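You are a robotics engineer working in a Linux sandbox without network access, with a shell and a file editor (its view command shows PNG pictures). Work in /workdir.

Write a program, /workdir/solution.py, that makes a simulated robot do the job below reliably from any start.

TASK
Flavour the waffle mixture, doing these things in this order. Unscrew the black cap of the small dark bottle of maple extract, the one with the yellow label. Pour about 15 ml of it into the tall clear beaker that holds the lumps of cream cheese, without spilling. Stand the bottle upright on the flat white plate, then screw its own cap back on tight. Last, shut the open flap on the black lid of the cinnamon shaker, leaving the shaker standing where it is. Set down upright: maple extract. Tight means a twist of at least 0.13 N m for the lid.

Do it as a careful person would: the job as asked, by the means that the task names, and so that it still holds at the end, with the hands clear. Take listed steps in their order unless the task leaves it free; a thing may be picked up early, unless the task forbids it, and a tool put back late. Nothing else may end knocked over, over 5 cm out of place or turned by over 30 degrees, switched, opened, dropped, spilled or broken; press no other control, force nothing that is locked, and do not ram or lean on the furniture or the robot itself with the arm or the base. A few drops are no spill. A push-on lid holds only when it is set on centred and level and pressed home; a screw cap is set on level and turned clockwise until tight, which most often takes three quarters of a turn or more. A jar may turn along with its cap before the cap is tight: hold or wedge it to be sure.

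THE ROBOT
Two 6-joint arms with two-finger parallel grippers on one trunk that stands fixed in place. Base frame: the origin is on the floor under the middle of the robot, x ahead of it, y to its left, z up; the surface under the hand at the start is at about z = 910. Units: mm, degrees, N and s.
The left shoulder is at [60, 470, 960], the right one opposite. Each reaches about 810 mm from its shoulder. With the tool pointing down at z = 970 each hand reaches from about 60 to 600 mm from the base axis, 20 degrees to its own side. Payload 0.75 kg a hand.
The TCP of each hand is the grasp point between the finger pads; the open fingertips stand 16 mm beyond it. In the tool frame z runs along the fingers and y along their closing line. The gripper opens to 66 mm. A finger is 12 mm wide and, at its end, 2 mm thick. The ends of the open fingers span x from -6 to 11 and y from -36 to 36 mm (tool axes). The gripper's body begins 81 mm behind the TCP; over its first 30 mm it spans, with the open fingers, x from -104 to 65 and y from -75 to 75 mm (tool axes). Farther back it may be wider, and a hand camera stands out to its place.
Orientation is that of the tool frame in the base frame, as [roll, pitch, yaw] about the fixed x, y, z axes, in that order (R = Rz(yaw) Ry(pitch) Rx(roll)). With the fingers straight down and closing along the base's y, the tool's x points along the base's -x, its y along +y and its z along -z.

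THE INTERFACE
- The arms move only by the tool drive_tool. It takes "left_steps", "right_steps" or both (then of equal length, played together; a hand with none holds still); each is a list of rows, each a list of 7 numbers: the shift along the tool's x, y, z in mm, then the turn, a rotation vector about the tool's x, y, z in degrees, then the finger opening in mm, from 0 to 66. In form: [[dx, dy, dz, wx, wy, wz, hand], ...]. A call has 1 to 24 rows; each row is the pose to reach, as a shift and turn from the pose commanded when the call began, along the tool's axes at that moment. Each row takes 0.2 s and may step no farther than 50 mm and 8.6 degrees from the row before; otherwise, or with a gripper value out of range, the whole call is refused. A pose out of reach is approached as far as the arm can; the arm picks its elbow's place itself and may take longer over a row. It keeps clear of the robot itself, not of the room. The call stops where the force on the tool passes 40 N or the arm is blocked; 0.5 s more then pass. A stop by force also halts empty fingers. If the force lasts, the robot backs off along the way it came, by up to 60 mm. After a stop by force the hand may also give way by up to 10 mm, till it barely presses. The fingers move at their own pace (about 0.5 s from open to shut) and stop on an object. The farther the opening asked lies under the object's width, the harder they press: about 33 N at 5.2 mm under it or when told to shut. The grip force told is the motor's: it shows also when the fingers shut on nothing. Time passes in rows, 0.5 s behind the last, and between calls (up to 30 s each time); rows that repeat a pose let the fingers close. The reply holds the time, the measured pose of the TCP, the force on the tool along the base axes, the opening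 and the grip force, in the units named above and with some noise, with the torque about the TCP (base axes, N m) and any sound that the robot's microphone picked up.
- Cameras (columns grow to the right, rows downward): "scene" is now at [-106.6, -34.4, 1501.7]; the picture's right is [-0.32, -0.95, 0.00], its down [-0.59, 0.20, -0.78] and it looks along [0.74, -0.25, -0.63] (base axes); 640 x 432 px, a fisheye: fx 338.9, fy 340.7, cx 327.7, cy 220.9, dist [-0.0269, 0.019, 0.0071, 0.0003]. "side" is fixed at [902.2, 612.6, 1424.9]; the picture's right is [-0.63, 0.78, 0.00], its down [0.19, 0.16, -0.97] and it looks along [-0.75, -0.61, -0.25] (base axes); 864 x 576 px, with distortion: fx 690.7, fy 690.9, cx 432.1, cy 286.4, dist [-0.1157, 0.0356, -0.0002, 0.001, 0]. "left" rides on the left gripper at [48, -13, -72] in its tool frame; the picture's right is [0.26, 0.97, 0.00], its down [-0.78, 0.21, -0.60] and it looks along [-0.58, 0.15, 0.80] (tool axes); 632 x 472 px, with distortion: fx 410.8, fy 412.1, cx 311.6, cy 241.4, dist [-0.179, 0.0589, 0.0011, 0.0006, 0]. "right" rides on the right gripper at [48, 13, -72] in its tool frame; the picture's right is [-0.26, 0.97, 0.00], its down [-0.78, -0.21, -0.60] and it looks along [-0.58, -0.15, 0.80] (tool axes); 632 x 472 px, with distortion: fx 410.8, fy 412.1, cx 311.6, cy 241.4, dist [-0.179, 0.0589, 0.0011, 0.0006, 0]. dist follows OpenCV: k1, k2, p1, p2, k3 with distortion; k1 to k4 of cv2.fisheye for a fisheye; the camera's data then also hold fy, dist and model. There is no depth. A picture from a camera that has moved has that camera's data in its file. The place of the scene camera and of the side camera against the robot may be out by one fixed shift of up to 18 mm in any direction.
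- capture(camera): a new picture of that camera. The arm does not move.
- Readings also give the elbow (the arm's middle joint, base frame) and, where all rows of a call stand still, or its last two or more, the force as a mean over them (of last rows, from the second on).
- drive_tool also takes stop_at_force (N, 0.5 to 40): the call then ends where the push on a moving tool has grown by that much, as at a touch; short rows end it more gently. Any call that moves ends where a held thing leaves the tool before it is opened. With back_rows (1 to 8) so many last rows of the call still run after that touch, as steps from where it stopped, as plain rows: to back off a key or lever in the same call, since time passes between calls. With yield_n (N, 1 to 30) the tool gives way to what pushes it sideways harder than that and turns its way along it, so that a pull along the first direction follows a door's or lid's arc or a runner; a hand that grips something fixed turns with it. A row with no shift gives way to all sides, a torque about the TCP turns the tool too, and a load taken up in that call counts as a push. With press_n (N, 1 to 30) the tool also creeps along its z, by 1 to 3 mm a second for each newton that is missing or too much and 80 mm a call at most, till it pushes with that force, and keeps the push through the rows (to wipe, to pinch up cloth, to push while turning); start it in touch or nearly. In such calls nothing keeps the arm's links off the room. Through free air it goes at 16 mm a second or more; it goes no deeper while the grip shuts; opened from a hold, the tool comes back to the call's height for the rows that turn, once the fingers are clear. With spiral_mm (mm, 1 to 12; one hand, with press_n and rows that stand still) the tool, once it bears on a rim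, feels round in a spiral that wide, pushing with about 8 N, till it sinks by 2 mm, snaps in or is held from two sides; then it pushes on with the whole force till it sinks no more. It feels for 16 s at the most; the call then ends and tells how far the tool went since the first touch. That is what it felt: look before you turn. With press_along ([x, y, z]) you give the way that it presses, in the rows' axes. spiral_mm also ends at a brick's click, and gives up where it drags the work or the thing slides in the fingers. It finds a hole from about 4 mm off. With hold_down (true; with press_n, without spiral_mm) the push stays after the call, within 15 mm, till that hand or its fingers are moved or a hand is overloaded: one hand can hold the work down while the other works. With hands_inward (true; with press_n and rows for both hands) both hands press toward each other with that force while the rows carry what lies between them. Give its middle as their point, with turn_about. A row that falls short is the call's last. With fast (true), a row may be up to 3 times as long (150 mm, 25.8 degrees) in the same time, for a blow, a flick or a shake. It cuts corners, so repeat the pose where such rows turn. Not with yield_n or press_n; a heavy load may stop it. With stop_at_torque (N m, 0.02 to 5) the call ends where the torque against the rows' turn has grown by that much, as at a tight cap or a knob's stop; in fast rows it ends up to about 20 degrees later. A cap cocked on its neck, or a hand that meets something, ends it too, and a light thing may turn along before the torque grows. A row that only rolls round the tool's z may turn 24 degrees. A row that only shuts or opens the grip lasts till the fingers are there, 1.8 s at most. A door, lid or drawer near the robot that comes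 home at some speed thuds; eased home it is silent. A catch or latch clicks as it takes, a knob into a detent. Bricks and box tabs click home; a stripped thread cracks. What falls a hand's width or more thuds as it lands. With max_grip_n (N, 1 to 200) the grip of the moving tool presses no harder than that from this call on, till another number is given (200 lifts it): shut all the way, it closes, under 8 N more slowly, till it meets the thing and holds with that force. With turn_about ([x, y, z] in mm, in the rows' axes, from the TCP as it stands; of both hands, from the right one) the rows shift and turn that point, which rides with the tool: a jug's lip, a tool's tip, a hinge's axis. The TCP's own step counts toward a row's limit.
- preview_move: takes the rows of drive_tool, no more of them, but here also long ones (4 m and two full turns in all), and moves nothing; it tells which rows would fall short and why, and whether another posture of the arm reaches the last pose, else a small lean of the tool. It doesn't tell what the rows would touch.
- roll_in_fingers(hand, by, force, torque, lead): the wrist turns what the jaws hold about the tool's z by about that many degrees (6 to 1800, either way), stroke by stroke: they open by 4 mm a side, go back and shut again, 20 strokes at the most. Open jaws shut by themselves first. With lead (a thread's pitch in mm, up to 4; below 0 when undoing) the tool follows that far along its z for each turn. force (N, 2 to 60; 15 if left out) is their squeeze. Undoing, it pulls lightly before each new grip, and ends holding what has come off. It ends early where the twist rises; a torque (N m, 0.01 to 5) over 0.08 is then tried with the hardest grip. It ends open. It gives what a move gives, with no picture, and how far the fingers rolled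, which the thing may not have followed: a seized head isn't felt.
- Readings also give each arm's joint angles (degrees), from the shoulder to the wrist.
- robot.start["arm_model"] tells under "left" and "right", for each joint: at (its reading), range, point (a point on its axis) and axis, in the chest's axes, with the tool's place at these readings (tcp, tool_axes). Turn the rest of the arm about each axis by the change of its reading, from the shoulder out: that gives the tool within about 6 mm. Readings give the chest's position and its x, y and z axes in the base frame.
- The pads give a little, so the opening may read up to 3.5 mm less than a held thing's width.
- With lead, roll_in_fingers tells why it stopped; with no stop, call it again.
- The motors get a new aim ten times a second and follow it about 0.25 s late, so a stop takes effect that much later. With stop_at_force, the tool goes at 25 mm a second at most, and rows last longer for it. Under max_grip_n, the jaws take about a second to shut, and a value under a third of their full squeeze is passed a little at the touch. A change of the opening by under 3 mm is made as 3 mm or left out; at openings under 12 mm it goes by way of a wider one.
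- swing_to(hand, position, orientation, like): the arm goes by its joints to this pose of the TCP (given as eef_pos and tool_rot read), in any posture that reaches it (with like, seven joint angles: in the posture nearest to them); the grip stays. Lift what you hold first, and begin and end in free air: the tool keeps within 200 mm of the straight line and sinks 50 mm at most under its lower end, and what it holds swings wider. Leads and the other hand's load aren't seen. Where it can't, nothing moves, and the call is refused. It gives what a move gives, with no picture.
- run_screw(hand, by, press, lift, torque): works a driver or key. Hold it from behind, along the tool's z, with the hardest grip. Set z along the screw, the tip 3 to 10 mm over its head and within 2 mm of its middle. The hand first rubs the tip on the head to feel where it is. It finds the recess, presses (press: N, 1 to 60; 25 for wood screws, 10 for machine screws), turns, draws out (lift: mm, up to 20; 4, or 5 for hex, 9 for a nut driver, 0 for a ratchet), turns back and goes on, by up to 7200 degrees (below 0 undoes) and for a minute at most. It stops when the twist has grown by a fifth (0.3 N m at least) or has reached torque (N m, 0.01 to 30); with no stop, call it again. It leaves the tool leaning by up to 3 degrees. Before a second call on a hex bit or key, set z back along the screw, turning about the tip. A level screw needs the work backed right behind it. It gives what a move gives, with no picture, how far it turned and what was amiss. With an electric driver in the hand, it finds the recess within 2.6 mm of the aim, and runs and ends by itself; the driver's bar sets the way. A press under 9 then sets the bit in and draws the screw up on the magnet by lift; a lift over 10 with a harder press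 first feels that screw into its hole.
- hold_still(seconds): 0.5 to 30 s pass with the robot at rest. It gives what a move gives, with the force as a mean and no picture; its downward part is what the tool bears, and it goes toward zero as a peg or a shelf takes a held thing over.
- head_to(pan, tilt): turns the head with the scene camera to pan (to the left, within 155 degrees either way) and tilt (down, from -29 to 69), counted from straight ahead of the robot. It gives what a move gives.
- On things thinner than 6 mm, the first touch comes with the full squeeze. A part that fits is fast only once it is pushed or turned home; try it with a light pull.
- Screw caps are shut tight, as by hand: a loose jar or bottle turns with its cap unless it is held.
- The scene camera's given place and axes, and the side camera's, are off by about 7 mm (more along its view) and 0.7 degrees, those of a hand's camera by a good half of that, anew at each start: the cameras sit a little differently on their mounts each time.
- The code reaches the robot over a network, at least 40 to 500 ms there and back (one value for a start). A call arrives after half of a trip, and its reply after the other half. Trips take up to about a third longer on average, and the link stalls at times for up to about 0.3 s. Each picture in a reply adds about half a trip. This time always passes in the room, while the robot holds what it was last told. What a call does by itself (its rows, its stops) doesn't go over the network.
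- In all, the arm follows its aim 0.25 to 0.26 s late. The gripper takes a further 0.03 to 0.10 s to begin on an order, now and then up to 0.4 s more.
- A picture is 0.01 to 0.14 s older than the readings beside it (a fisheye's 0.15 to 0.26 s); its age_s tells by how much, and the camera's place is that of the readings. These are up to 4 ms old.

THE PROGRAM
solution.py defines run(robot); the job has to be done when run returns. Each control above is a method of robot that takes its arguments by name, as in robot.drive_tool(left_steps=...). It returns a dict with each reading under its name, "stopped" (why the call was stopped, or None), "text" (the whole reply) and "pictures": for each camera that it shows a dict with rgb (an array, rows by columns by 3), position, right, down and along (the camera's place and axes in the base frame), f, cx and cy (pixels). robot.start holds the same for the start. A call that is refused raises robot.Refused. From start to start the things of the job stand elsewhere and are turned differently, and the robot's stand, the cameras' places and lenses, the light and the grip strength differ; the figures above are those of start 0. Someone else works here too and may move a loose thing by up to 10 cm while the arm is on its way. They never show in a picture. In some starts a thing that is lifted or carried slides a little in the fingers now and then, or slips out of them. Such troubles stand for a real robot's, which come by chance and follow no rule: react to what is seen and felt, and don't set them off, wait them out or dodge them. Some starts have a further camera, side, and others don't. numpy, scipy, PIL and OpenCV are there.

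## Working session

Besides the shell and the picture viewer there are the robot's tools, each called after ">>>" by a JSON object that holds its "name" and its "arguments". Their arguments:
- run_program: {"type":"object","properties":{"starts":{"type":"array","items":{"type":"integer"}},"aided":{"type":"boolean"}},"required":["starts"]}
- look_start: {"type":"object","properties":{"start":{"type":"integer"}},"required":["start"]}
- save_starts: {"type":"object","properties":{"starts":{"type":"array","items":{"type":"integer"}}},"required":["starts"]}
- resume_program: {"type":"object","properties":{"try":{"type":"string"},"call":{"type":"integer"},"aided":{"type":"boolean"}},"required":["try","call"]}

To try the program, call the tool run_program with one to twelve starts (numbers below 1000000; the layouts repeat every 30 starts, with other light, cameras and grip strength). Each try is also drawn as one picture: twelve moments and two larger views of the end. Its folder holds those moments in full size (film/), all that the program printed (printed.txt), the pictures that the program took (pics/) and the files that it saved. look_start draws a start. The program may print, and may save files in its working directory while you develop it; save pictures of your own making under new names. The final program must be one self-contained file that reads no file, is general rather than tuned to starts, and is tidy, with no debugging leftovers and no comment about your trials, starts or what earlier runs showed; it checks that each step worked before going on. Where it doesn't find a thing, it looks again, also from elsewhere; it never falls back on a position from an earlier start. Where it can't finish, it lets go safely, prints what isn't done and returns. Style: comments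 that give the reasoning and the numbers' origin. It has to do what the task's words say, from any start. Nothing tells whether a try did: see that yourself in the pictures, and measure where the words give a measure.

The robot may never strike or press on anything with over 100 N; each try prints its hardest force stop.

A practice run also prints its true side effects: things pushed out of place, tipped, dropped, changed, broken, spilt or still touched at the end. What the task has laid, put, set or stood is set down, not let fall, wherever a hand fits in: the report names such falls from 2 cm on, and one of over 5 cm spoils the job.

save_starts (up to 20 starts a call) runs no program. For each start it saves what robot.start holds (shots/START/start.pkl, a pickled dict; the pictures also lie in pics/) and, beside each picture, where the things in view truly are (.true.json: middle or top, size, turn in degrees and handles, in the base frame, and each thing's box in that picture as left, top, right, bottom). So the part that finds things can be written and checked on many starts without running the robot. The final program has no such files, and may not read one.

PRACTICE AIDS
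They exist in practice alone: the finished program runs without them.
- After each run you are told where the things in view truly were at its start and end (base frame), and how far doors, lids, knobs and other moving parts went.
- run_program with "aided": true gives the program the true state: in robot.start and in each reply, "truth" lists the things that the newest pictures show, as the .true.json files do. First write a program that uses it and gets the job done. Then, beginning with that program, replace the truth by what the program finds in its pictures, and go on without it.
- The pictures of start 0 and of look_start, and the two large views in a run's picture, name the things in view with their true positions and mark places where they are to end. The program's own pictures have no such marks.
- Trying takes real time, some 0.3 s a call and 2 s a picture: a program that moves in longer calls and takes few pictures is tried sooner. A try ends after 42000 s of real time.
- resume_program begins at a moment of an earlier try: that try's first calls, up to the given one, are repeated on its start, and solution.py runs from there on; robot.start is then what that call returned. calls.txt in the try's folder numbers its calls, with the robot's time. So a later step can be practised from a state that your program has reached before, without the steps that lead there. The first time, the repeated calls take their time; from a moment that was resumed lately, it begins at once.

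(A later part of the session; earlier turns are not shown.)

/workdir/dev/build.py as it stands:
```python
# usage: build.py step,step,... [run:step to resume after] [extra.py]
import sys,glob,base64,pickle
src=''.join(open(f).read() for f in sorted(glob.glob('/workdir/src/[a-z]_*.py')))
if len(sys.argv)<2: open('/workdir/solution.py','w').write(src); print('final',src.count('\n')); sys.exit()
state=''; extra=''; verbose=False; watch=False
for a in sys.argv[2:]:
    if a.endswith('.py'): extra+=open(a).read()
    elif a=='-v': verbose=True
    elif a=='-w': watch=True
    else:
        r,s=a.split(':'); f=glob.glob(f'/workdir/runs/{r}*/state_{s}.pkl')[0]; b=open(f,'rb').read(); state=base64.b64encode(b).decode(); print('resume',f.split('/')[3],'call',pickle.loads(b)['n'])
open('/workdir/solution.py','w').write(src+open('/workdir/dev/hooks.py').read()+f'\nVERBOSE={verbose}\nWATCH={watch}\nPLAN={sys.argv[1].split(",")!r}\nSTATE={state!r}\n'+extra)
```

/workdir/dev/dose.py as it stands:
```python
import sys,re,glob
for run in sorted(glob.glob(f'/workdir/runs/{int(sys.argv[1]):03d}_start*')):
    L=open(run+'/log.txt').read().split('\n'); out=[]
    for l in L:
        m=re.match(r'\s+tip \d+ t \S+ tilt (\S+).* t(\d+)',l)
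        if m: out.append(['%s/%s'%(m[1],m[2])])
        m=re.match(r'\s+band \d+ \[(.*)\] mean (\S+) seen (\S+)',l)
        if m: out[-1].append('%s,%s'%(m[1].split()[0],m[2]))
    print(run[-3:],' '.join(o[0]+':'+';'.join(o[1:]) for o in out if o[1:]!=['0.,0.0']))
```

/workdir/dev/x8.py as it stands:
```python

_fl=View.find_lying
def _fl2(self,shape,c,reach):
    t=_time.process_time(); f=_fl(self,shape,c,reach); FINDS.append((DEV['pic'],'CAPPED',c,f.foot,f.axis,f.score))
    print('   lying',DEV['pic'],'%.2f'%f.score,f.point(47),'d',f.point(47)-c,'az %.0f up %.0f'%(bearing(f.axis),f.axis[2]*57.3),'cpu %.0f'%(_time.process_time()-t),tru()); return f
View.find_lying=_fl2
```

```bash
cd /workdir; cat runs/097_*/printed.txt | head; ls -t dev | head -70 | paste -s -d' '; cat src/g_flap.py; grep -n capture runs/097_start196/calls.txt | tail -32 | cut -d: -f2 | paste - - - - - - - -; tail -3 runs/097_start196/calls.txt; ls runs/097_start196/pics | grep png | tail -22 | paste -s -d' '
```

```text
x18.py x17.py x16.py t48.py t47.py t46.py x6.py x4.py x8.py t45.py x15.py t44.py t43.py t42.py t41.py strokes.py x12.py x14.py pressstat.py labelfill.py leftsee.py x13.py pourpics.py dose.py notes.txt x5.py lowers3.py flapstat.py x11.py t40.py t31.py sum.py t30.py t29.py scr.sh x10.py hooks.py x9.py x7.py sc_feat2.py sc_feat.py sc_eval2.py sc_eval.py grasps.py lh.py bk.py tri.py scpour.py lowers2.py lowers.py t28.py t27.py rel.py x3.py ov.py fake.py t26.py t25.py calls.py mont.py t24.py t23.py build.py t22.py t21.py t20.py t19.py t18.py t17.py x2.py

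    # ---- the shaker

    def look_at_lid(self):
        """The lid's middle, a vector toward its open half, and the tool's axes. Pitched, and rolled
        to have its camera on top, the hand looks straight down and reaches farthest."""
        arm = self.left
        for _ in range(4):
            self.survey("shaker")
            lid = self.place("shaker") + UP * SHAKER_HEIGHT
            beyond = lid + 90 * UP + 50 * heading(arm.azimuth(lid))
            pitch = next((p for p in (55, 45) if arm.reaches(beyond, aim(arm.azimuth(lid), p, CAMERA_UP))), 35)
            for height, reach in ((90, 60), (55, 15)):
                axes = aim(arm.azimuth(lid), pitch, CAMERA_UP)
                self.travel(arm, lid + height * UP - axes @ FINGERTIP, axes, self.home[arm])
                view = arm.look()
                found = view.find(LID, lid, reach, lean=2, rise=reach / 3 + 5)
                lid = found.foot
                if found.score < 0.3:
                    break
            else:
                # The open half is a brown sieve; the rest is black.
                angles = np.arange(0, 360, 10)
                top = lid + np.array([ring(radius, -2, angles) for radius in range(10, 25, 2)])
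                r, g, _ = view.at(view.rgb, top).T
                return lid, np.nan_to_num(r - g).mean(1) @ [heading(angle) for angle in angles], axes
            self.go_home(arm)
        raise Trouble("the left hand cannot see the shaker")

    def press_home(self):
        """Press harder and harder till it clicks. A catch may take 40 N at the flap's very edge, and
        so 60 N farther in. A steady push ends at the arm's stop, so brief ones are added to it."""
        arm, heard = self.left, self.link.heard
        heard.clear()
        arm.lower(32)
        for brief in (12, 24, 36):
            for force in (10, 18, 26, 26):
                if "click" not in heard:
                    arm.bear_down(force)
            if "click" not in heard:
                arm.push(brief)
        return "click" in heard

    def shut_flap(self):
        """The flap is hinged across the lid's middle. The shut fingers come down behind it, fold it
        over and press near its edge, which is still over the shaker's foot."""
        arm, open_side = self.left, np.zeros(3)
        for edge in (19, 22, 16):
            lid, brown, axes = self.look_at_lid()
            open_side += brown  # a flap that is nearly down hides the sieve
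            forward, tip_on_lid = unit(open_side), lid - axes @ FINGERTIP
            arm.set_fingers(0)
            # The fingers widen by 19 degrees, and their underside has to pass 9 mm over the flap's top.
            behind = FLAP_LENGTH + 9 - 25 * math.tan(math.asin(-axes[2, 2]) - math.radians(19))
            for ahead, height in ((-25, 50), (-25, behind), (edge, 22)):
                arm.go(tip_on_lid + ahead * forward + UP * height, axes, within=2.5, speed=50)
            shut = self.press_home()
            arm.go(tip_on_lid + edge * forward + UP * 60, axes, within=10, speed=60)
            arm.set_fingers(OPEN)
            if shut:
                return self.go_home(arm)
        raise Trouble("the flap does not click shut")
140 240.1 s capture	142 242.4 s capture	147 250.7 s capture	159 279.7 s capture	164 286.1 s capture	168 290.7 s capture	176 300.3 s capture	185 320.3 s capture
187 326.4 s capture	188 327.6 s capture	208 353.4 s capture	210 357.0 s capture	214 362.0 s capture	218 372.1 s capture	220 375.0 s capture	228 387.4 s capture
232 395.7 s capture	233 396.6 s capture	250 417.3 s capture	252 419.4 s capture	260 429.6 s capture	277 459.2 s capture	279 464.1 s capture	303 499.4 s capture
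305 503.2 s capture	346 557.5 s capture	348 560.2 s capture	355 568.4 s capture	369 590.3 s capture	371 594.9 s capture	373 600.7 s capture	375 604.2 s capture
393 630.7 s drive_tool
394 632.7 s drive_tool
395 637.5 s drive_tool
241_right.png 243_right.png 247_right.png 252_right.png 254_right.png 263_right.png 267_right.png 268_right.png 286_right.png 288_right.png 297_right.png 315_right.png 317_right.png 342_right.png 345_right.png 387_right.png 390_right.png 397_right.png 412_right.png 414_scene.png 416_left.png 418_left.png
```

View /workdir/runs/097_start196/film.png

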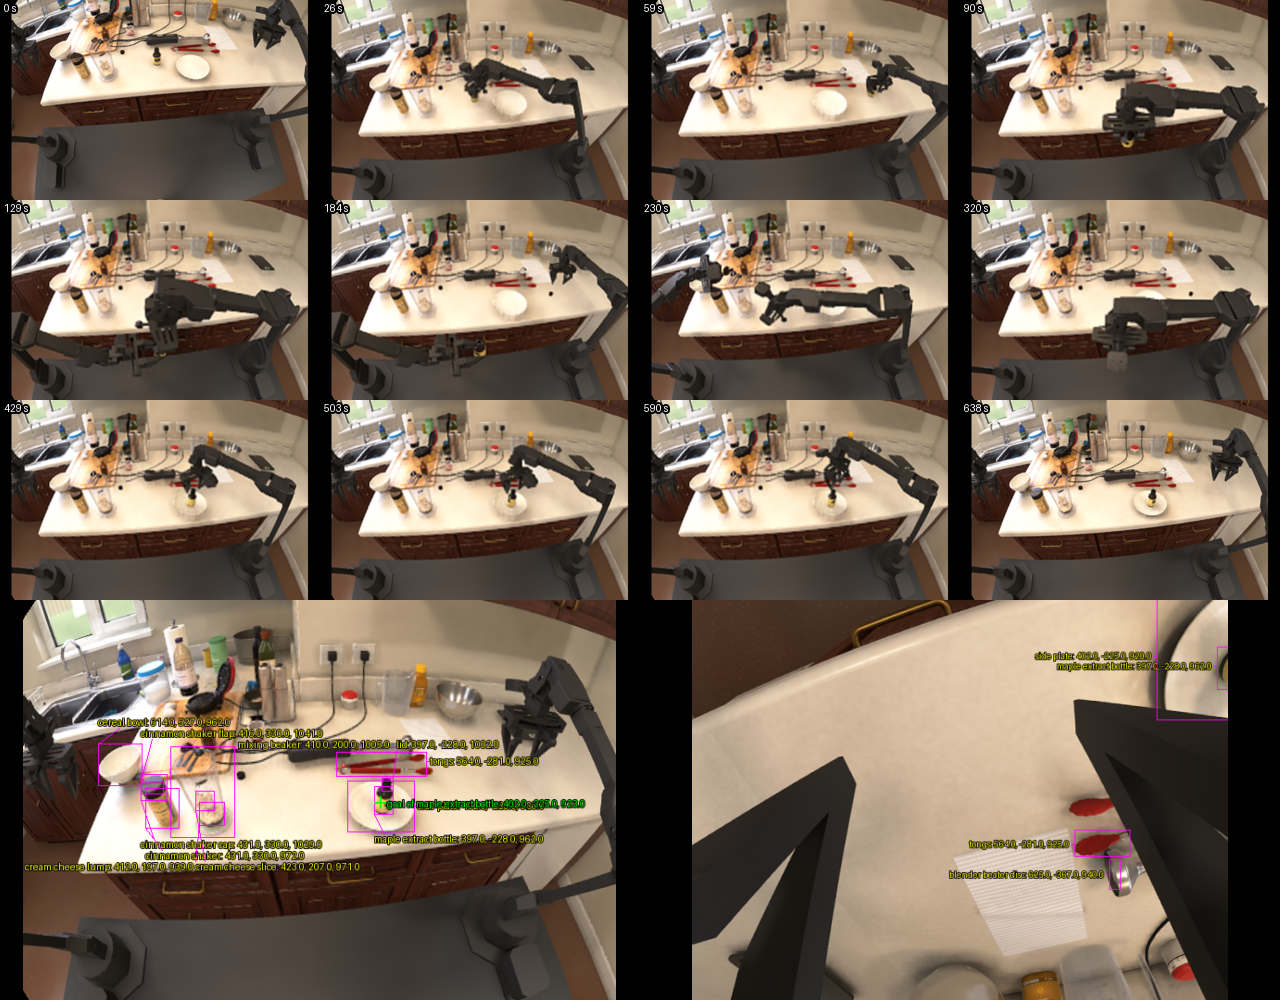

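```bash
cd /workdir; cat dev/pourpics.py | head -30; cat dev/x5.py dev/x13.py dev/x6.py | cut -c1-200 | head -70
```

```text
"""pictures of the pour of a run: (views, beaker, tilts)"""
exec(open('/workdir/dev/fake.py').read())
import re
def pour_views(spec):
    a=spec.split('s'); run=_g.glob(f'/workdir/runs/{int(a[0]):03d}_start'+a[1])[0]
    txt=open(run+'/log.txt').read()
    bands=[int(n) for n in re.findall(r'band (\d+) ',txt)]
    tilts=[float(t) for t in re.findall(r'tip \d+ t \S+ tilt (\S+)',txt)]
    C,F=pickle.load(open(run+'/log.pkl','rb'))
    f0=[f for f in F if f[1]=='BEAKER' and f[0][0]<bands[0]][-1]
    beaker=Found(f0[3],f0[4],f0[5])
    vs=[v for l,v,fs in looks(spec,'right') if l['n']==f0[0][0] or l['n'] in bands]
    return vs,beaker,tilts
if __name__=='__main__':
    ims=[]; N=int(sys.argv[2]) if len(sys.argv)>2 else 8
    for spec in sys.argv[1].split(','):
        vs,b,tilts=pour_views(spec); v0=vs[0]
        m=v0.project(b.foot+UP*20); 
        wall=np.array([ring(34,h,range(-65,66,5)) for h in (10,34)]); wall=b.foot+wall@v0.frame(b.foot,b.axis)
        sel=[0]+list(range(len(vs)))[-(N-1):]
        for k in sel:
            im,o,s=crop(vs[k].camera['rgb'],m,125,400,95)
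            if k==0: draw(im,v0.project(wall).reshape(-1,2)-o,(0,255,0),s)
            ims.append(label(im,f'{spec} {tilts[k-1] if k else ""}'))
    montage(ims,4,'/workdir/m1.png')

def dump(job):
    left=job.left
    if left.tcp[0]>250:
        job.go_home(job.right)
        left.travel(left.needed(left.forward(job.station[left])[0]+UP*110,left.forward(job.station[left])[1],WRIST_UP),[CLUTTER,*job.tall_things()])
    else: left.go(left.tcp+110*UP,left.axes,within=10)
    o=left.order
    left.drive(left.order+left.rolled(160),turn=60); job.link.call('hold_still',seconds=6)
    left.drive(o,turn=60)

def refetch(job):
    DEV['n']=49
    job.link.call('hold_still',seconds=.5)
    for arm in (job.left,job.right): arm.order=arm.joints; arm.load=[]; arm.opening=OPEN
    for _ in range(3):
        f=job.see_fallen(np.array([493,-372,1000.]))
        with contextlib.suppress(Lost):
            job.fetch_fallen(f); job.link.look('scene'); print('hanging',job.hanging.foot,job.hanging.axis*57.3,tru()); return
        job.start_over()
def finish(job):
    job.withdraw(45); job.see_bottle(CAPPED,Found(job.stood,UP,1.0),True); job.go_home(job.right,capped_at(job.stood))
def capshot(job):
    a=job.right; v=a.look(); b=a.in_room(job.hanging); f=a.in_hand(v.find(CAP,b.foot-4*UP,5,lean=3,rise=10)); print('cap in hand',f.foot,f.axis*57.3,'believed',job.hanging.foot,tru())
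def t(job): job.link.look('scene'); print(tru()); show(job.right)
def prep(job):
    job.link.call("head_to", pan=HEAD[0], tilt=HEAD[1]); job.link.call("hold_still", seconds=0.5); job.survey(*THINGS)
_ll=Job.look_at_lid
def _ll2(self):
    r=_ll(self); print('   lid',r[0],'forward %.0f'%bearing(r[1]),'pitch %.0f'%math.degrees(math.asin(-r[2][2,2])),[(k,t['centre']) for k,t in DEV['truth'].items() if 'flap' in k or 'shaker cap' in k]
Job.look_at_lid=_ll2
def relook(job): job.look_at_lid()

_hc=Job.hang_cap
def _hc2(self,b): _hc(self,b); print('   hang_cap %.1f'%b)
Job.hang_cap=_hc2
_hb=Job.hand_back
def _hb2(self): _hb(self); print('   handed back',DEV['n'],DEV['t'],self.right.tcp,tru())
Job.hand_back=_hb2
_tip=Job.tip
def _tip2(self,d): t=_time.time(); _tip(self,d); print('   tip',DEV['n'],'t',DEV['t'],'tilt %.1f'%self.tilt(),'real %d'%(_time.time()-t),tru('maple extract bottle'))
Job.tip=_tip2
_at=View.at
def _at2(self,im,P):
    r=_at(self,im,P)
    if P.shape==(96,131,3):
        if 'empty' not in DEV or DEV['empty'][0] is not P: DEV['empty']=(P,r)
        else:
            e=DEV['empty'][1]; b=.25*(r<.55*e).sum(0)[np.isfinite(e).all(0)]; print('      band',DEV['n'],np.percentile(b,[10,25,50,75]),'mean %.1f'%b.mean(),'seen %.2f'%np.isfinite(e).all(0).mean())
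    return r
View.at=_at2

_sd=Job.set_down
def _sd2(self,*a,**k):
    r=_sd(self,*a,**k); print('   stood',r); return r
Job.set_down=_sd2
_co=Job.centre_on
def _co2(self,shape,b,grip,standing=False):
    n=DEV['n']; t=self.right.tcp; r=_co(self,shape,b,grip,standing); s=self.right.in_hand(r)
    print('   centred',SHAPES[id(shape)],'calls',DEV['n']-n,'moved',self.right.tcp-t,'miss',s.point(grip),'lean',s.axis[:2]*57.3,'sc %.2f'%r.score); return r
Job.centre_on=_co2
_fm=Job.find_mouth
def _fm2(self):
    s=self.stood; r=_fm(self); DEV['mouth']=r; print('   mouth moved',(self.stood-s)@self.down(s,UNWOUND)); return r
Job.find_mouth=_fm2
_cd=Job.cap_depth
def _cd2(self):
    r=_cd(self); print('   seen_depth %.1f'%r); return r
Job.cap_depth=_cd2
_sc=Job.set_cap_on
```

```bash
cd /workdir; cp solution.py final_097.py; python3 dev/build.py fetch_bottle,hand_to_left,unscrew,park_cap,pour,dump dev/x4.py dev/x8.py dev/x13.py dev/x5.py dev/x6.py 2>&1 | tail -1; grep -n "^def dump" solution.py; grep -c "" solution.py; grep -l "def dump" dev/*.py; grep -l "_tip2" dev/*.py
```

```text
2061:def dump(job):
2146:def dump(job):
2152
dev/lib0.py
dev/x3.py
dev/x5.py
dev/x6.py
dev/x4.py
dev/x6.py
```

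```bash
cd /workdir; cat dev/x6.py | cut -c1-260; tail -8 dev/x5.py | cut -c1-200; tail -c 1500 runs/067_start133/solution.py | grep -E "PLAN"; grep -h "^PLAN" runs/066_start133/solution.py runs/067_start133/solution.py;  grep -h -A12 "^def dump" runs/067_start133/solution.py | cut -c1-220
```

```text
def finish(job):
    job.withdraw(45); job.see_bottle(CAPPED,Found(job.stood,UP,1.0),True); job.go_home(job.right,capped_at(job.stood))
def capshot(job):
    a=job.right; v=a.look(); b=a.in_room(job.hanging); f=a.in_hand(v.find(CAP,b.foot-4*UP,5,lean=3,rise=10)); print('cap in hand',f.foot,f.axis*57.3,'believed',job.hanging.foot,tru())
def t(job): job.link.look('scene'); print(tru()); show(job.right)
def prep(job):
    job.link.call("head_to", pan=HEAD[0], tilt=HEAD[1]); job.link.call("hold_still", seconds=0.5); job.survey(*THINGS)
_ll=Job.look_at_lid
def _ll2(self):
    r=_ll(self); print('   lid',r[0],'forward %.0f'%bearing(r[1]),'pitch %.0f'%math.degrees(math.asin(-r[2][2,2])),[(k,t['centre']) for k,t in DEV['truth'].items() if 'flap' in k or 'shaker cap' in k]); return r
Job.look_at_lid=_ll2
def relook(job): job.look_at_lid()

_hc=Job.hang_cap
def _hc2(self,b): _hc(self,b); print('   hang_cap %.1f'%b)
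Job.hang_cap=_hc2
_hb=Job.hand_back
def _hb2(self): _hb(self); print('   handed back',DEV['n'],DEV['t'],self.right.tcp,tru())
Job.hand_back=_hb2
_tip=Job.tip
def _tip2(self,d): t=_time.time(); _tip(self,d); print('   tip',DEV['n'],'t',DEV['t'],'tilt %.1f'%self.tilt(),'real %d'%(_time.time()-t),tru('maple extract bottle'))
Job.tip=_tip2
_at=View.at
def _at2(self,im,P):
    r=_at(self,im,P)
    if P.shape==(96,131,3):
        if 'empty' not in DEV or DEV['empty'][0] is not P: DEV['empty']=(P,r)
        else:
            e=DEV['empty'][1]; b=.25*(r<.55*e).sum(0)[np.isfinite(e).all(0)]; print('      band',DEV['n'],np.percentile(b,[10,25,50,75]),'mean %.1f'%b.mean(),'seen %.2f'%np.isfinite(e).all(0).mean())
    return r
View.at=_at2

_sd=Job.set_down
def _sd2(self,*a,**k):
    r=_sd(self,*a,**k); print('   stood',r); return r
Job.set_down=_sd2
_co=Job.centre_on
def _co2(self,shape,b,grip,standing=False):
    n=DEV['n']; t=self.right.tcp; r=_co(self,shape,b,grip,standing); s=self.right.in_hand(r)
    print('   centred',SHAPES[id(shape)],'calls',DEV['n']-n,'moved',self.right.tcp-t,'miss',s.point(grip),'lean',s.axis[:2]*57.3,'sc %.2f'%r.score); return r
Job.centre_on=_co2
_fm=Job.find_mouth
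def _fm2(self):
    s=self.stood; r=_fm(self); DEV['mouth']=r; print('   mouth moved',(self.stood-s)@self.down(s,UNWOUND)); return r
Job.find_mouth=_fm2
_cd=Job.cap_depth
def _cd2(self):
    r=_cd(self); print('   seen_depth %.1f'%r); return r
Job.cap_depth=_cd2
_sc=Job.set_cap_on
def _sc2(self):
    _sc(self); print('   seated depth %.1f'%(self.right.tcp[2]-self.stood[2]-79)); print('   mouth err',((self.right.tcp-DEV['mouth'])@self.right.axes)[:2])
Job.set_cap_on=_sc2

def trace(job):
    c=Link.call
    def _t(self,name,**kw):
        r=c(self,name,**kw)
        if 'clock' in r: print('    ~',DEV['n'],'L',job.left.tcp,job.left.axes[:,0]*57.3,'R',job.right.tcp,job.right.gap,tru('maple extract bottle'))
        return r
    Link.call=_t
    s=Arm.set_fingers
    def _s(self,o):
        if o==0: self.link.look('right'); self.link.look('left')
        s(self,o)
    Arm.set_fingers=_s

_lal=Job.look_at_load
def _lal2(self):
    r=_lal(self); print('   load slid %.1f'%r,self.hanging.foot,self.hanging.axis*57.3,tru('maple extract bottle')); return r
Job.look_at_load=_lal2
_cg=Job.choose_grasp
def _cg2(self,*a):
    t=_time.process_time(); r=_cg(self,*a); print('   way',r,'cpu %.1f'%(_time.process_time()-t),'bias',self.bias); return r
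Job.choose_grasp=_cg2

def dump(job):
    left=job.left
    if left.tcp[0]>250:
        job.go_home(job.right)
        left.travel(left.needed(left.forward(job.station[left])[0]+UP*110,left.forward(job.station[left])[1],WRIST_UP),[CLUTTER,*job.tall_things()])
    else: left.go(left.tcp+110*UP,left.axes,within=10)
    left.drive(left.order+left.rolled(160),turn=60); job.link.call('hold_still',seconds=6)
    left=job.left
    if left.tcp[0]>250:
        job.go_home(job.right)
        left.travel(left.needed(left.forward(job.station[left])[0]+UP*110,left.forward(job.station[left])[1],WRIST_UP),[CLUTTER,*job.tall_things()])
    else: left.go(left.tcp+110*UP,left.axes,within=10)
    o=left.order
    left.drive(left.order+left.rolled(160),turn=60); job.link.call('hold_still',seconds=6)
    left.drive(o,turn=60)
PLAN=['fetch_bottle', 'hand_to_left', 'unscrew', 'park_cap', 'dump']
PLAN=['fetch_bottle', 'hand_to_left', 'unscrew', 'park_cap', 'pour', 'dump', 'stand_on_plate', 'cap_bottle', 'shut_flap']
def dump(job):
    left=job.left
    if left.tcp[0]>250:
        job.go_home(job.right)
        left.travel(left.needed(left.forward(job.station[left])[0]+UP*110,left.forward(job.station[left])[1],WRIST_UP),[CLUTTER,*job.tall_things()])
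    else: left.go(left.tcp+110*UP,left.axes,within=10)
    o=left.order
    left.drive(left.order+left.rolled(160),turn=60); job.link.call('hold_still',seconds=6)
    left.drive(o,turn=60)
```

```bash
cd /workdir; python3 dev/build.py fetch_bottle,hand_to_left,unscrew,park_cap,pour,dump dev/x4.py dev/x5.py; tail -n 12 solution.py | head -3; grep -c "_tip2" solution.py
```

```text
    t=_time.process_time(); r=_cg(self,*a); print('   way',r,'cpu %.1f'%(_time.process_time()-t),'bias',self.bias); return r
Job.choose_grasp=_cg2

2
```

>>> {"name": "run_program", "arguments": {"starts": [133,134,136,138,150,152,154,139], "aided": true}}

```text
start 133: the program ran to its end; ended at 171 s after 130 calls; force stops 0; side effects: spilled 29 ml or g; extract is still touched; something was spilt; picture: runs/098_start133/film.png
truly, at the start (base frame, mm): maple extract bottle middle [299.0, -184.0, 955.0], turned 91.0 degrees; mixing beaker middle [370.0, -47.0, 1005.0], turned -70.0 degrees; side plate middle [347.0, -331.0, 920.0], turned 28.0 degrees; cinnamon shaker flap middle [379.0, 130.0, 1055.0], turned to 88.0 degrees (shut 0.0, open 110.0); tongs middle [514.0, -481.0, 925.0], turned -90.0 degrees; lid middle [299.0, -184.0, 995.0], turned 91.0 degrees; cereal bowl middle [564.0, 327.0, 962.0], turned -90.0 degrees; blender beater disc middle [575.0, -567.0, 940.0], turned to -0.0 degrees (shut 0.0, open 360.0); cinnamon shaker cap middle [380.0, 130.0, 1029.0], turned -90.0 degrees; stick blender middle [575.0, -391.0, 940.0], turned -90.0 degrees; blender button middle [575.0, -282.0, 969.0], slid to -0.0 (shut 0.0, open 3.0); cinnamon shaker middle [380.0, 130.0, 972.0], turned -90.0 degrees; left gadget drawer middle [447.0, -343.0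, 758.0], slid to 0.0 (shut 0.0, open 360.0)
truly, at the end (base frame, mm): maple extract bottle middle [126.0, -38.0, 1145.0], turned 79.0 degrees; mixing beaker middle [370.0, -47.0, 1005.0], turned -70.0 degrees; side plate middle [347.0, -331.0, 920.0], turned 28.0 degrees; cinnamon shaker flap middle [379.0, 130.0, 1055.0], turned to 88.0 degrees (shut 0.0, open 110.0); cream cheese slice middle [357.0, -51.0, 971.0]; cream cheese lump middle [369.0, -43.0, 939.0]; lid middle [385.0, -669.0, 919.0], turned 130.0 degrees; cinnamon shaker cap middle [380.0, 130.0, 1029.0], turned -90.0 degrees; tongs middle [514.0, -481.0, 925.0], turned -90.0 degrees; cinnamon shaker middle [380.0, 130.0, 972.0], turned -90.0 degrees; blender beater disc middle [575.0, -567.0, 940.0], turned to -0.0 degrees (shut 0.0, open 360.0); stick blender middle [575.0, -391.0, 940.0], turned -90.0 degrees; blender button middle [575.0, -282.0, 969.0], slid to -0.0 (shut 0.0, open 3.0); sweetener bottle cap middle [518.0, -65.0, 917.0], turned -90.0 degrees
truly, parts that move: cinnamon shaker flap turns from 0 (shut) to 110 (open) degrees: 88 at the start, 88 to 88 on the way, 88 at the end; blender beater disc turns from 0 (shut) to 360 (open) degrees: -0 at the start, -0 to -0 on the way, -0 at the end; blender button slides from 0 (shut) to 3 (open) mm: -0 at the start, -0 to -0 on the way, -0 at the end; left gadget drawer slides from 0 (shut) to 360 (open) mm: 0 at the start, 0 to 0 on the way, 0 at the end; cutlery drawer slides from 0 (shut) to 360 (open) mm: 0 at the start, 0 to 0 on the way, 0 at the end; right gadget drawer slides from 0 (shut) to 360 (open) mm: 0 at the start, 0 to 0 on the way, 0 at the end

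start 134: the program ran to its end; ended at 209 s after 120 calls; force stops 0; side effects: spilled 30 ml or g; extract is still touched; something was spilt; picture: runs/098_start134/film.png
truly, at the start (base frame, mm): maple extract bottle middle [419.0, -144.0, 955.0], turned -23.0 degrees; mixing beaker middle [382.0, 33.0, 1005.0], turned -138.0 degrees; side plate middle [400.0, -334.0, 920.0], turned -30.0 degrees; cinnamon shaker flap middle [429.0, 180.0, 1055.0], turned to 88.0 degrees (shut 0.0, open 110.0); cinnamon shaker cap middle [430.0, 180.0, 1029.0], turned -90.0 degrees; tongs middle [564.0, -431.0, 925.0], turned -90.0 degrees; cinnamon shaker middle [430.0, 180.0, 972.0], turned -90.0 degrees; lid middle [419.0, -144.0, 995.0], turned -23.0 degrees; cereal bowl middle [614.0, 377.0, 962.0], turned -90.0 degrees; stick blender middle [625.0, -341.0, 940.0], turned -90.0 degrees; blender button middle [625.0, -232.0, 969.0], slid to -0.0 (shut 0.0, open 3.0)
truly, at the end (base frame, mm): maple extract bottle middle [117.0, -35.0, 1124.0], turned -72.0 degrees; mixing beaker middle [382.0, 33.0, 1005.0], turned -138.0 degrees; side plate middle [400.0, -334.0, 920.0], turned -30.0 degrees; cinnamon shaker flap middle [429.0, 180.0, 1055.0], turned to 88.0 degrees (shut 0.0, open 110.0); lid middle [445.0, -543.0, 919.0], turned -3.0 degrees; cream cheese slice middle [373.0, 44.0, 971.0]; cream cheese lump middle [385.0, 36.0, 939.0]; tongs middle [564.0, -431.0, 925.0], turned -90.0 degrees; cinnamon shaker cap middle [430.0, 180.0, 1029.0], turned -90.0 degrees; cinnamon shaker middle [430.0, 180.0, 972.0], turned -90.0 degrees; stick blender middle [625.0, -341.0, 940.0], turned -90.0 degrees; blender button middle [625.0,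 -232.0, 969.0], slid to -0.0 (shut 0.0, open 3.0)
truly, parts that move: cinnamon shaker flap turns from 0 (shut) to 110 (open) degrees: 88 at the start, 88 to 88 on the way, 88 at the end; blender button slides from 0 (shut) to 3 (open) mm: -0 at the start, -0 to -0 on the way, -0 at the end; left gadget drawer slides from 0 (shut) to 360 (open) mm: 0 at the start, 0 to 0 on the way, 0 at the end; right gadget drawer slides from 0 (shut) to 360 (open) mm: 0 at the start, 0 to 0 on the way, 0 at the end; cutlery drawer slides from 0 (shut) to 360 (open) mm: 0 at the start, 0 to 0 on the way, 0 at the end

start 136: the program ran to its end; ended at 268 s after 162 calls; force stops 0; side effects: spilled 27 ml or g; extract is still touched; something was spilt; picture: runs/098_start136/film.png
truly, at the start (base frame, mm): maple extract bottle middle [457.0, -51.0, 955.0], turned -75.0 degrees; mixing beaker middle [410.0, 200.0, 1005.0], turned 118.0 degrees; side plate middle [402.0, -225.0, 920.0], turned 35.0 degrees; cinnamon shaker flap middle [429.0, 330.0, 1055.0], turned to 88.0 degrees (shut 0.0, open 110.0); cinnamon shaker cap middle [430.0, 330.0, 1029.0], turned -90.0 degrees; cinnamon shaker middle [430.0, 330.0, 972.0], turned -90.0 degrees; cream cheese slice middle [423.0, 207.0, 971.0]; cream cheese lump middle [412.0, 197.0, 939.0]; cereal bowl middle [614.0, 527.0, 962.0], turned -90.0 degrees; blender beater disc middle [625.0, -367.0, 940.0], turned to -0.0 degrees (shut 0.0, open 360.0); tongs middle [564.0, -281.0, 925.0], turned -90.0 degrees
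truly, at the end (base frame, mm): maple extract bottle middle [123.0, -39.0, 1140.0], turned -135.0 degrees; mixing beaker middle [410.0, 200.0, 1005.0], turned 118.0 degrees; side plate middle [402.0, -225.0, 920.0], turned 35.0 degrees; cinnamon shaker flap middle [429.0, 330.0, 1055.0], turned to 88.0 degrees (shut 0.0, open 110.0); lid middle [441.0, -485.0, 919.0], turned -58.0 degrees; blender beater disc middle [625.0, -367.0, 940.0], turned to -0.0 degrees (shut 0.0, open 360.0); tongs middle [564.0, -281.0, 925.0], turned -90.0 degrees; cream cheese lump middle [412.0, 197.0, 939.0]; cream cheese slice middle [423.0, 207.0, 971.0]
truly, parts that move: cinnamon shaker flap turns from 0 (shut) to 110 (open) degrees: 88 at the start, 88 to 88 on the way, 88 at the end; blender beater disc turns from 0 (shut) to 360 (open) degrees: -0 at the start, -0 to -0 on the way, -0 at the end; blender button slides from 0 (shut) to 3 (open) mm: -0 at the start, -0 to -0 on the way, -0 at the end; left gadget drawer slides from 0 (shut) to 360 (open) mm: 0 at the start, 0 to 0 on the way, 0 at the end; right gadget drawer slides from 0 (shut) to 360 (open) mm: 0 at the start, 0 to 0 on the way, 0 at the end

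start 138: the program ran to its end; ended at 249 s after 162 calls; force stops 0; side effects: spilled 34 ml or g; extract is still touched; something was spilt; picture: runs/098_start138/film.png
truly, at the start (base frame, mm): maple extract bottle middle [278.0, -71.0, 955.0], turned 92.0 degrees; mixing beaker middle [416.0, 4.0, 1005.0], turned -69.0 degrees; side plate middle [379.0, -323.0, 920.0], turned -84.0 degrees; cinnamon shaker flap middle [379.0, 180.0, 1055.0], turned to 88.0 degrees (shut 0.0, open 110.0); tongs middle [514.0, -431.0, 925.0], turned -90.0 degrees; cinnamon shaker cap middle [380.0, 180.0, 1029.0], turned -90.0 degrees; cereal bowl middle [564.0, 377.0, 962.0], turned -90.0 degrees; cinnamon shaker middle [380.0, 180.0, 972.0], turned -90.0 degrees; stick blender middle [575.0, -341.0, 940.0], turned -90.0 degrees; blender button middle [575.0, -232.0, 969.0], slid to -0.0 (shut 0.0, open 3.0); lid middle [278.0, -71.0, 995.0], turned 92.0 degrees
truly, at the end (base frame, mm): maple extract bottle middle [121.0, -34.0, 1126.0], turned 17.0 degrees; mixing beaker middle [416.0, 4.0, 1005.0], turned -69.0 degrees; side plate middle [379.0, -323.0, 920.0], turned -84.0 degrees; cinnamon shaker flap middle [379.0, 180.0, 1055.0], turned to 88.0 degrees (shut 0.0, open 110.0); lid middle [409.0, -626.0, 919.0], turned 76.0 degrees; cream cheese slice middle [403.0, -1.0, 971.0]; tongs middle [514.0, -431.0, 925.0], turned -90.0 degrees; cream cheese lump middle [415.0, 8.0, 939.0]; cinnamon shaker cap middle [380.0, 180.0, 1029.0], turned -90.0 degrees; cinnamon shaker middle [380.0, 180.0, 972.0], turned -90.0 degrees; stick blender middle [575.0, -341.0, 940.0], turned -90.0 degrees; blender button middle [575.0, -232.0, 969.0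], slid to -0.0 (shut 0.0, open 3.0); sweetener bottle cap middle [518.0, -15.0, 917.0], turned -90.0 degrees
truly, parts that move: cinnamon shaker flap turns from 0 (shut) to 110 (open) degrees: 88 at the start, 88 to 88 on the way, 88 at the end; blender button slides from 0 (shut) to 3 (open) mm: -0 at the start, -0 to -0 on the way, -0 at the end; left gadget drawer slides from 0 (shut) to 360 (open) mm: 0 at the start, 0 to 0 on the way, 0 at the end; cutlery drawer slides from 0 (shut) to 360 (open) mm: 0 at the start, 0 to 0 on the way, 0 at the end; right gadget drawer slides from 0 (shut) to 360 (open) mm: 0 at the start, 0 to 0 on the way, 0 at the end; blender beater disc turns from 0 (shut) to 360 (open) degrees: -0 at the start, -0 to -0 on the way, -0 at the end

start 150: the program ran to its end; ended at 227 s after 162 calls; force stops 0; side effects: spilled 38 ml or g; extract is still touched; something was spilt; picture: runs/098_start150/film.png
truly, at the start (base frame, mm): maple extract bottle middle [473.0, -79.0, 955.0], turned -17.0 degrees; mixing beaker middle [375.0, 64.0, 1005.0], turned -117.0 degrees; side plate middle [350.0, -232.0, 920.0], turned 100.0 degrees; cinnamon shaker flap middle [379.0, 180.0, 1055.0], turned to 88.0 degrees (shut 0.0, open 110.0); tongs middle [514.0, -431.0, 925.0], turned -90.0 degrees; cinnamon shaker cap middle [380.0, 180.0, 1029.0], turned -90.0 degrees; cereal bowl middle [564.0, 377.0, 962.0], turned -90.0 degrees; cinnamon shaker middle [380.0, 180.0, 972.0], turned -90.0 degrees; stick blender middle [575.0, -341.0, 940.0], turned -90.0 degrees; blender button middle [575.0, -232.0, 969.0], slid to -0.0 (shut 0.0, open 3.0); cream cheese slice middle [363.0, 70.0, 971.0]
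truly, at the end (base frame, mm): maple extract bottle middle [119.0, -41.0, 1130.0], turned -63.0 degrees; mixing beaker middle [375.0, 64.0, 1005.0], turned -117.0 degrees; side plate middle [350.0, -232.0, 920.0], turned 100.0 degrees; cinnamon shaker flap middle [379.0, 180.0, 1055.0], turned to 88.0 degrees (shut 0.0, open 110.0); cream cheese slice middle [363.0, 70.0, 971.0]; lid middle [416.0, -624.0, 919.0], turned 5.0 degrees; tongs middle [514.0, -431.0, 925.0], turned -90.0 degrees; cream cheese lump middle [377.0, 67.0, 939.0]; cinnamon shaker cap middle [380.0, 180.0, 1029.0], turned -90.0 degrees; cinnamon shaker middle [380.0, 180.0, 972.0], turned -90.0 degrees; stick blender middle [575.0, -341.0, 940.0], turned -90.0 degrees; blender button middle [575.0, -232.0, 969.0], slid to -0.0 (shut 0.0, open 3.0); sweetener bottle cap middle [518.0, -15.0, 917.0], turned -90.0 degrees
truly, parts that move: cinnamon shaker flap turns from 0 (shut) to 110 (open) degrees: 88 at the start, 88 to 88 on the way, 88 at the end; blender button slides from 0 (shut) to 3 (open) mm: -0 at the start, -0 to -0 on the way, -0 at the end; right gadget drawer slides from 0 (shut) to 360 (open) mm: 0 at the start, 0 to 0 on the way, 0 at the end; left gadget drawer slides from 0 (shut) to 360 (open) mm: 0 at the start, 0 to 0 on the way, 0 at the end; cane syrup bottle flip lid turns from 0 (shut) to 150 (open) degrees: -0 at the start, -0 to -0 on the way, -0 at the end; cutlery drawer slides from 0 (shut) to 360 (open) mm: 0 at the start, 0 to 0 on the way, 0 at the end

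start 152: the program ran to its end; ended at 242 s after 154 calls; force stops 0; side effects: spilled 26 ml or g; extract is still touched; something was spilt; picture: runs/098_start152/film.png
truly, at the start (base frame, mm): maple extract bottle middle [265.0, -144.0, 955.0], turned -91.0 degrees; mixing beaker middle [316.0, 0.0, 1005.0], turned 110.0 degrees; side plate middle [335.0, -310.0, 920.0], turned -104.0 degrees; cinnamon shaker flap middle [379.0, 180.0, 1055.0], turned to 88.0 degrees (shut 0.0, open 110.0); tongs middle [514.0, -431.0, 925.0], turned -90.0 degrees; cinnamon shaker cap middle [380.0, 180.0, 1029.0], turned -90.0 degrees; cereal bowl middle [564.0, 377.0, 962.0], turned -90.0 degrees; cinnamon shaker middle [380.0, 180.0, 972.0], turned -90.0 degrees; lid middle [265.0, -144.0, 995.0], turned -91.0 degrees; stick blender middle [575.0, -341.0, 940.0], turned -90.0 degrees; blender button middle [575.0, -232.0, 969.0], slid to -0.0 (shut 0.0, open 3.0)
truly, at the end (base frame, mm): maple extract bottle middle [106.0, -36.0, 1137.0], turned -155.0 degrees; mixing beaker middle [316.0, 0.0, 1005.0], turned 110.0 degrees; side plate middle [335.0, -310.0, 920.0], turned -104.0 degrees; cinnamon shaker flap middle [379.0, 180.0, 1055.0], turned to 88.0 degrees (shut 0.0, open 110.0); cream cheese slice middle [329.0, 4.0, 971.0]; cream cheese lump middle [317.0, -4.0, 939.0]; lid middle [404.0, -620.0, 919.0], turned -100.0 degrees; tongs middle [514.0, -431.0, 925.0], turned -90.0 degrees; cinnamon shaker cap middle [380.0, 180.0, 1029.0], turned -90.0 degrees; cinnamon shaker middle [380.0, 180.0, 972.0], turned -90.0 degrees; stick blender middle [575.0, -341.0, 940.0], turned -90.0 degrees; blender button middle [575.0,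 -232.0, 969.0], slid to -0.0 (shut 0.0, open 3.0)
truly, parts that move: cinnamon shaker flap turns from 0 (shut) to 110 (open) degrees: 88 at the start, 88 to 88 on the way, 88 at the end; blender button slides from 0 (shut) to 3 (open) mm: -0 at the start, -0 to -0 on the way, -0 at the end; left gadget drawer slides from 0 (shut) to 360 (open) mm: 0 at the start, 0 to 0 on the way, 0 at the end; cutlery drawer slides from 0 (shut) to 360 (open) mm: 0 at the start, 0 to 0 on the way, 0 at the end; right gadget drawer slides from 0 (shut) to 360 (open) mm: 0 at the start, 0 to 0 on the way, 0 at the end; blender beater disc turns from 0 (shut) to 360 (open) degrees: -0 at the start, -0 to -0 on the way, -0 at the end

start 154: the program ran to its end; ended at 164 s after 118 calls; force stops 0; side effects: spilled 28 ml or g; extract is still touched; something was spilt; picture: runs/098_start154/film.png
truly, at the start (base frame, mm): maple extract bottle middle [296.0, -269.0, 955.0], turned 83.0 degrees; mixing beaker middle [340.0, -63.0, 1005.0], turned -180.0 degrees; side plate middle [345.0, -424.0, 920.0], turned -66.0 degrees; cinnamon shaker flap middle [379.0, 130.0, 1055.0], turned to 88.0 degrees (shut 0.0, open 110.0); lid middle [296.0, -269.0, 995.0], turned 83.0 degrees; tongs middle [514.0, -481.0, 925.0], turned -90.0 degrees; cereal bowl middle [564.0, 327.0, 962.0], turned -90.0 degrees; blender beater disc middle [575.0, -567.0, 940.0], turned to -0.0 degrees (shut 0.0, open 360.0); cinnamon shaker cap middle [380.0, 130.0, 1029.0], turned -90.0 degrees; stick blender middle [575.0, -391.0, 940.0], turned -90.0 degrees; blender button middle [575.0, -282.0, 969.0], slid to -0.0 (shut 0.0, open 3.0); cinnamon shaker middle [380.0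, 130.0, 972.0], turned -90.0 degrees; left gadget drawer middle [447.0, -343.0, 758.0], slid to 0.0 (shut 0.0, open 360.0)
truly, at the end (base frame, mm): maple extract bottle middle [111.0, -34.0, 1132.0], turned 37.0 degrees; mixing beaker middle [340.0, -63.0, 1005.0], turned -180.0 degrees; side plate middle [345.0, -424.0, 920.0], turned -66.0 degrees; cinnamon shaker flap middle [379.0, 130.0, 1055.0], turned to 88.0 degrees (shut 0.0, open 110.0); tongs middle [514.0, -481.0, 925.0], turned -90.0 degrees; lid middle [403.0, -655.0, 919.0], turned 88.0 degrees; cinnamon shaker cap middle [380.0, 130.0, 1029.0], turned -90.0 degrees; cinnamon shaker middle [380.0, 130.0, 972.0], turned -90.0 degrees; blender beater disc middle [575.0, -567.0, 940.0], turned to -0.0 degrees (shut 0.0, open 360.0); stick blender middle [575.0, -391.0, 940.0], turned -90.0 degrees; blender button middle [575.0, -282.0, 969.0], slid to -0.0 (shut 0.0, open 3.0); left gadget drawer middle [447.0, -343.0, 758.0], slid to 0.0 (shut 0.0, open 360.0)
truly, parts that move: cinnamon shaker flap turns from 0 (shut) to 110 (open) degrees: 88 at the start, 88 to 88 on the way, 88 at the end; blender beater disc turns from 0 (shut) to 360 (open) degrees: -0 at the start, -0 to -0 on the way, -0 at the end; blender button slides from 0 (shut) to 3 (open) mm: -0 at the start, -0 to -0 on the way, -0 at the end; left gadget drawer slides from 0 (shut) to 360 (open) mm: 0 at the start, 0 to 0 on the way, 0 at the end; cutlery drawer slides from 0 (shut) to 360 (open) mm: 0 at the start, 0 to 0 on the way, 0 at the end; right gadget drawer slides from 0 (shut) to 360 (open) mm: 0 at the start, 0 to 0 on the way, 0 at the end

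start 139: the program ran to its end; ended at 257 s after 174 calls; force stops 0; side effects: spilled 27 ml or g; extract is still touched; something was spilt; picture: runs/098_start139/film.png
truly, at the start (base frame, mm): maple extract bottle middle [420.0, 98.0, 955.0], turned -37.0 degrees; mixing beaker middle [544.0, 172.0, 1005.0], turned 51.0 degrees; side plate middle [485.0, -251.0, 920.0], turned -15.0 degrees; cinnamon shaker flap middle [529.0, 330.0, 1055.0], turned to 88.0 degrees (shut 0.0, open 110.0); cinnamon shaker cap middle [530.0, 330.0, 1029.0], turned -90.0 degrees; cinnamon shaker middle [530.0, 330.0, 972.0], turned -90.0 degrees; lid middle [420.0, 98.0, 995.0], turned -37.0 degrees; cream cheese slice middle [555.0, 163.0, 971.0]; cream cheese lump middle [542.0, 169.0, 939.0]
truly, at the end (base frame, mm): maple extract bottle middle [111.0, -41.0, 1123.0], turned -102.0 degrees; mixing beaker middle [544.0, 172.0, 1005.0], turned 51.0 degrees; side plate middle [485.0, -251.0, 920.0], turned -15.0 degrees; cinnamon shaker flap middle [529.0, 330.0, 1055.0], turned to 88.0 degrees (shut 0.0, open 110.0); lid middle [492.0, -486.0, 919.0], turned -20.0 degrees
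truly, parts that move: cinnamon shaker flap turns from 0 (shut) to 110 (open) degrees: 88 at the start, 88 to 88 on the way, 88 at the end; blender button slides from 0 (shut) to 3 (open) mm: -0 at the start, -0 to -0 on the way, -0 at the end; left gadget drawer slides from 0 (shut) to 360 (open) mm: 0 at the start, 0 to 0 on the way, 0 at the end; cutlery drawer slides from 0 (shut) to 360 (open) mm: 0 at the start, 0 to 0 on the way, 0 at the end; right gadget drawer slides from 0 (shut) to 360 (open) mm: 0 at the start, 0 to 0 on the way, 0 at the end; blender beater disc turns from 0 (shut) to 360 (open) degrees: -0 at the start, -0 to -0 on the way, -0 at the end
```

```bash
cd /workdir; cp final_097.py solution.py; python3 dev/dose.py 98; python3 dev/pourpics.py 98s150,98s134,98s154 4
```

```text
133 75.0/78:0.,0.1 77.7/81:0.,1.9 78.7/82:0.,1.8 80.4/84:0.,2.4 81.5/85:0.,3.7 82.3/86:3.,7.0 84.5/88:6.5,8.2
134 81.0/81:0.,0.4 82.4/82:0.,1.1 84.4/84:0.,2.5 85.6/85:1.,4.5 87.6/87:6.,7.5
136 72.3/79:0.,0.1 74.8/82:0.,0.6 76.7/84:0.,0.7 78.6/86:0.,2.8 79.4/86:2.2,5.4 81.5/88:3.8,7.2
138 73.3/76:0.,0.3 75.5/78:0.,1.3 77.6/80:0.,1.0 79.0/82:0.2,4.3 80.3/83:3.8,6.2 82.5/85:6.5,8.1
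139 83.5/82:0.,1.1 85.0/84:0.,1.3 86.6/85:0.,3.2 87.6/86:1.8,5.6 89.9/89:6.5,7.4
150 77.3/76:0.,0.5 79.0/78:0.,0.5 80.8/79:0.,0.9 82.4/81:0.,0.6 84.1/83:0.,3.4 84.7/83:3.,7.5
152 85.7/82:0.,1.2 87.6/84:0.,1.0 88.9/86:0.,3.3 90.0/87:2.,6.0 92.2/89:3.,7.2
154 78.1/79:0.,0.1 80.5/82:0.,1.8 82.2/83:0.,1.6 84.1/85:0.,2.0 85.3/86:1.5,5.0 87.3/88:5.,7.5
```

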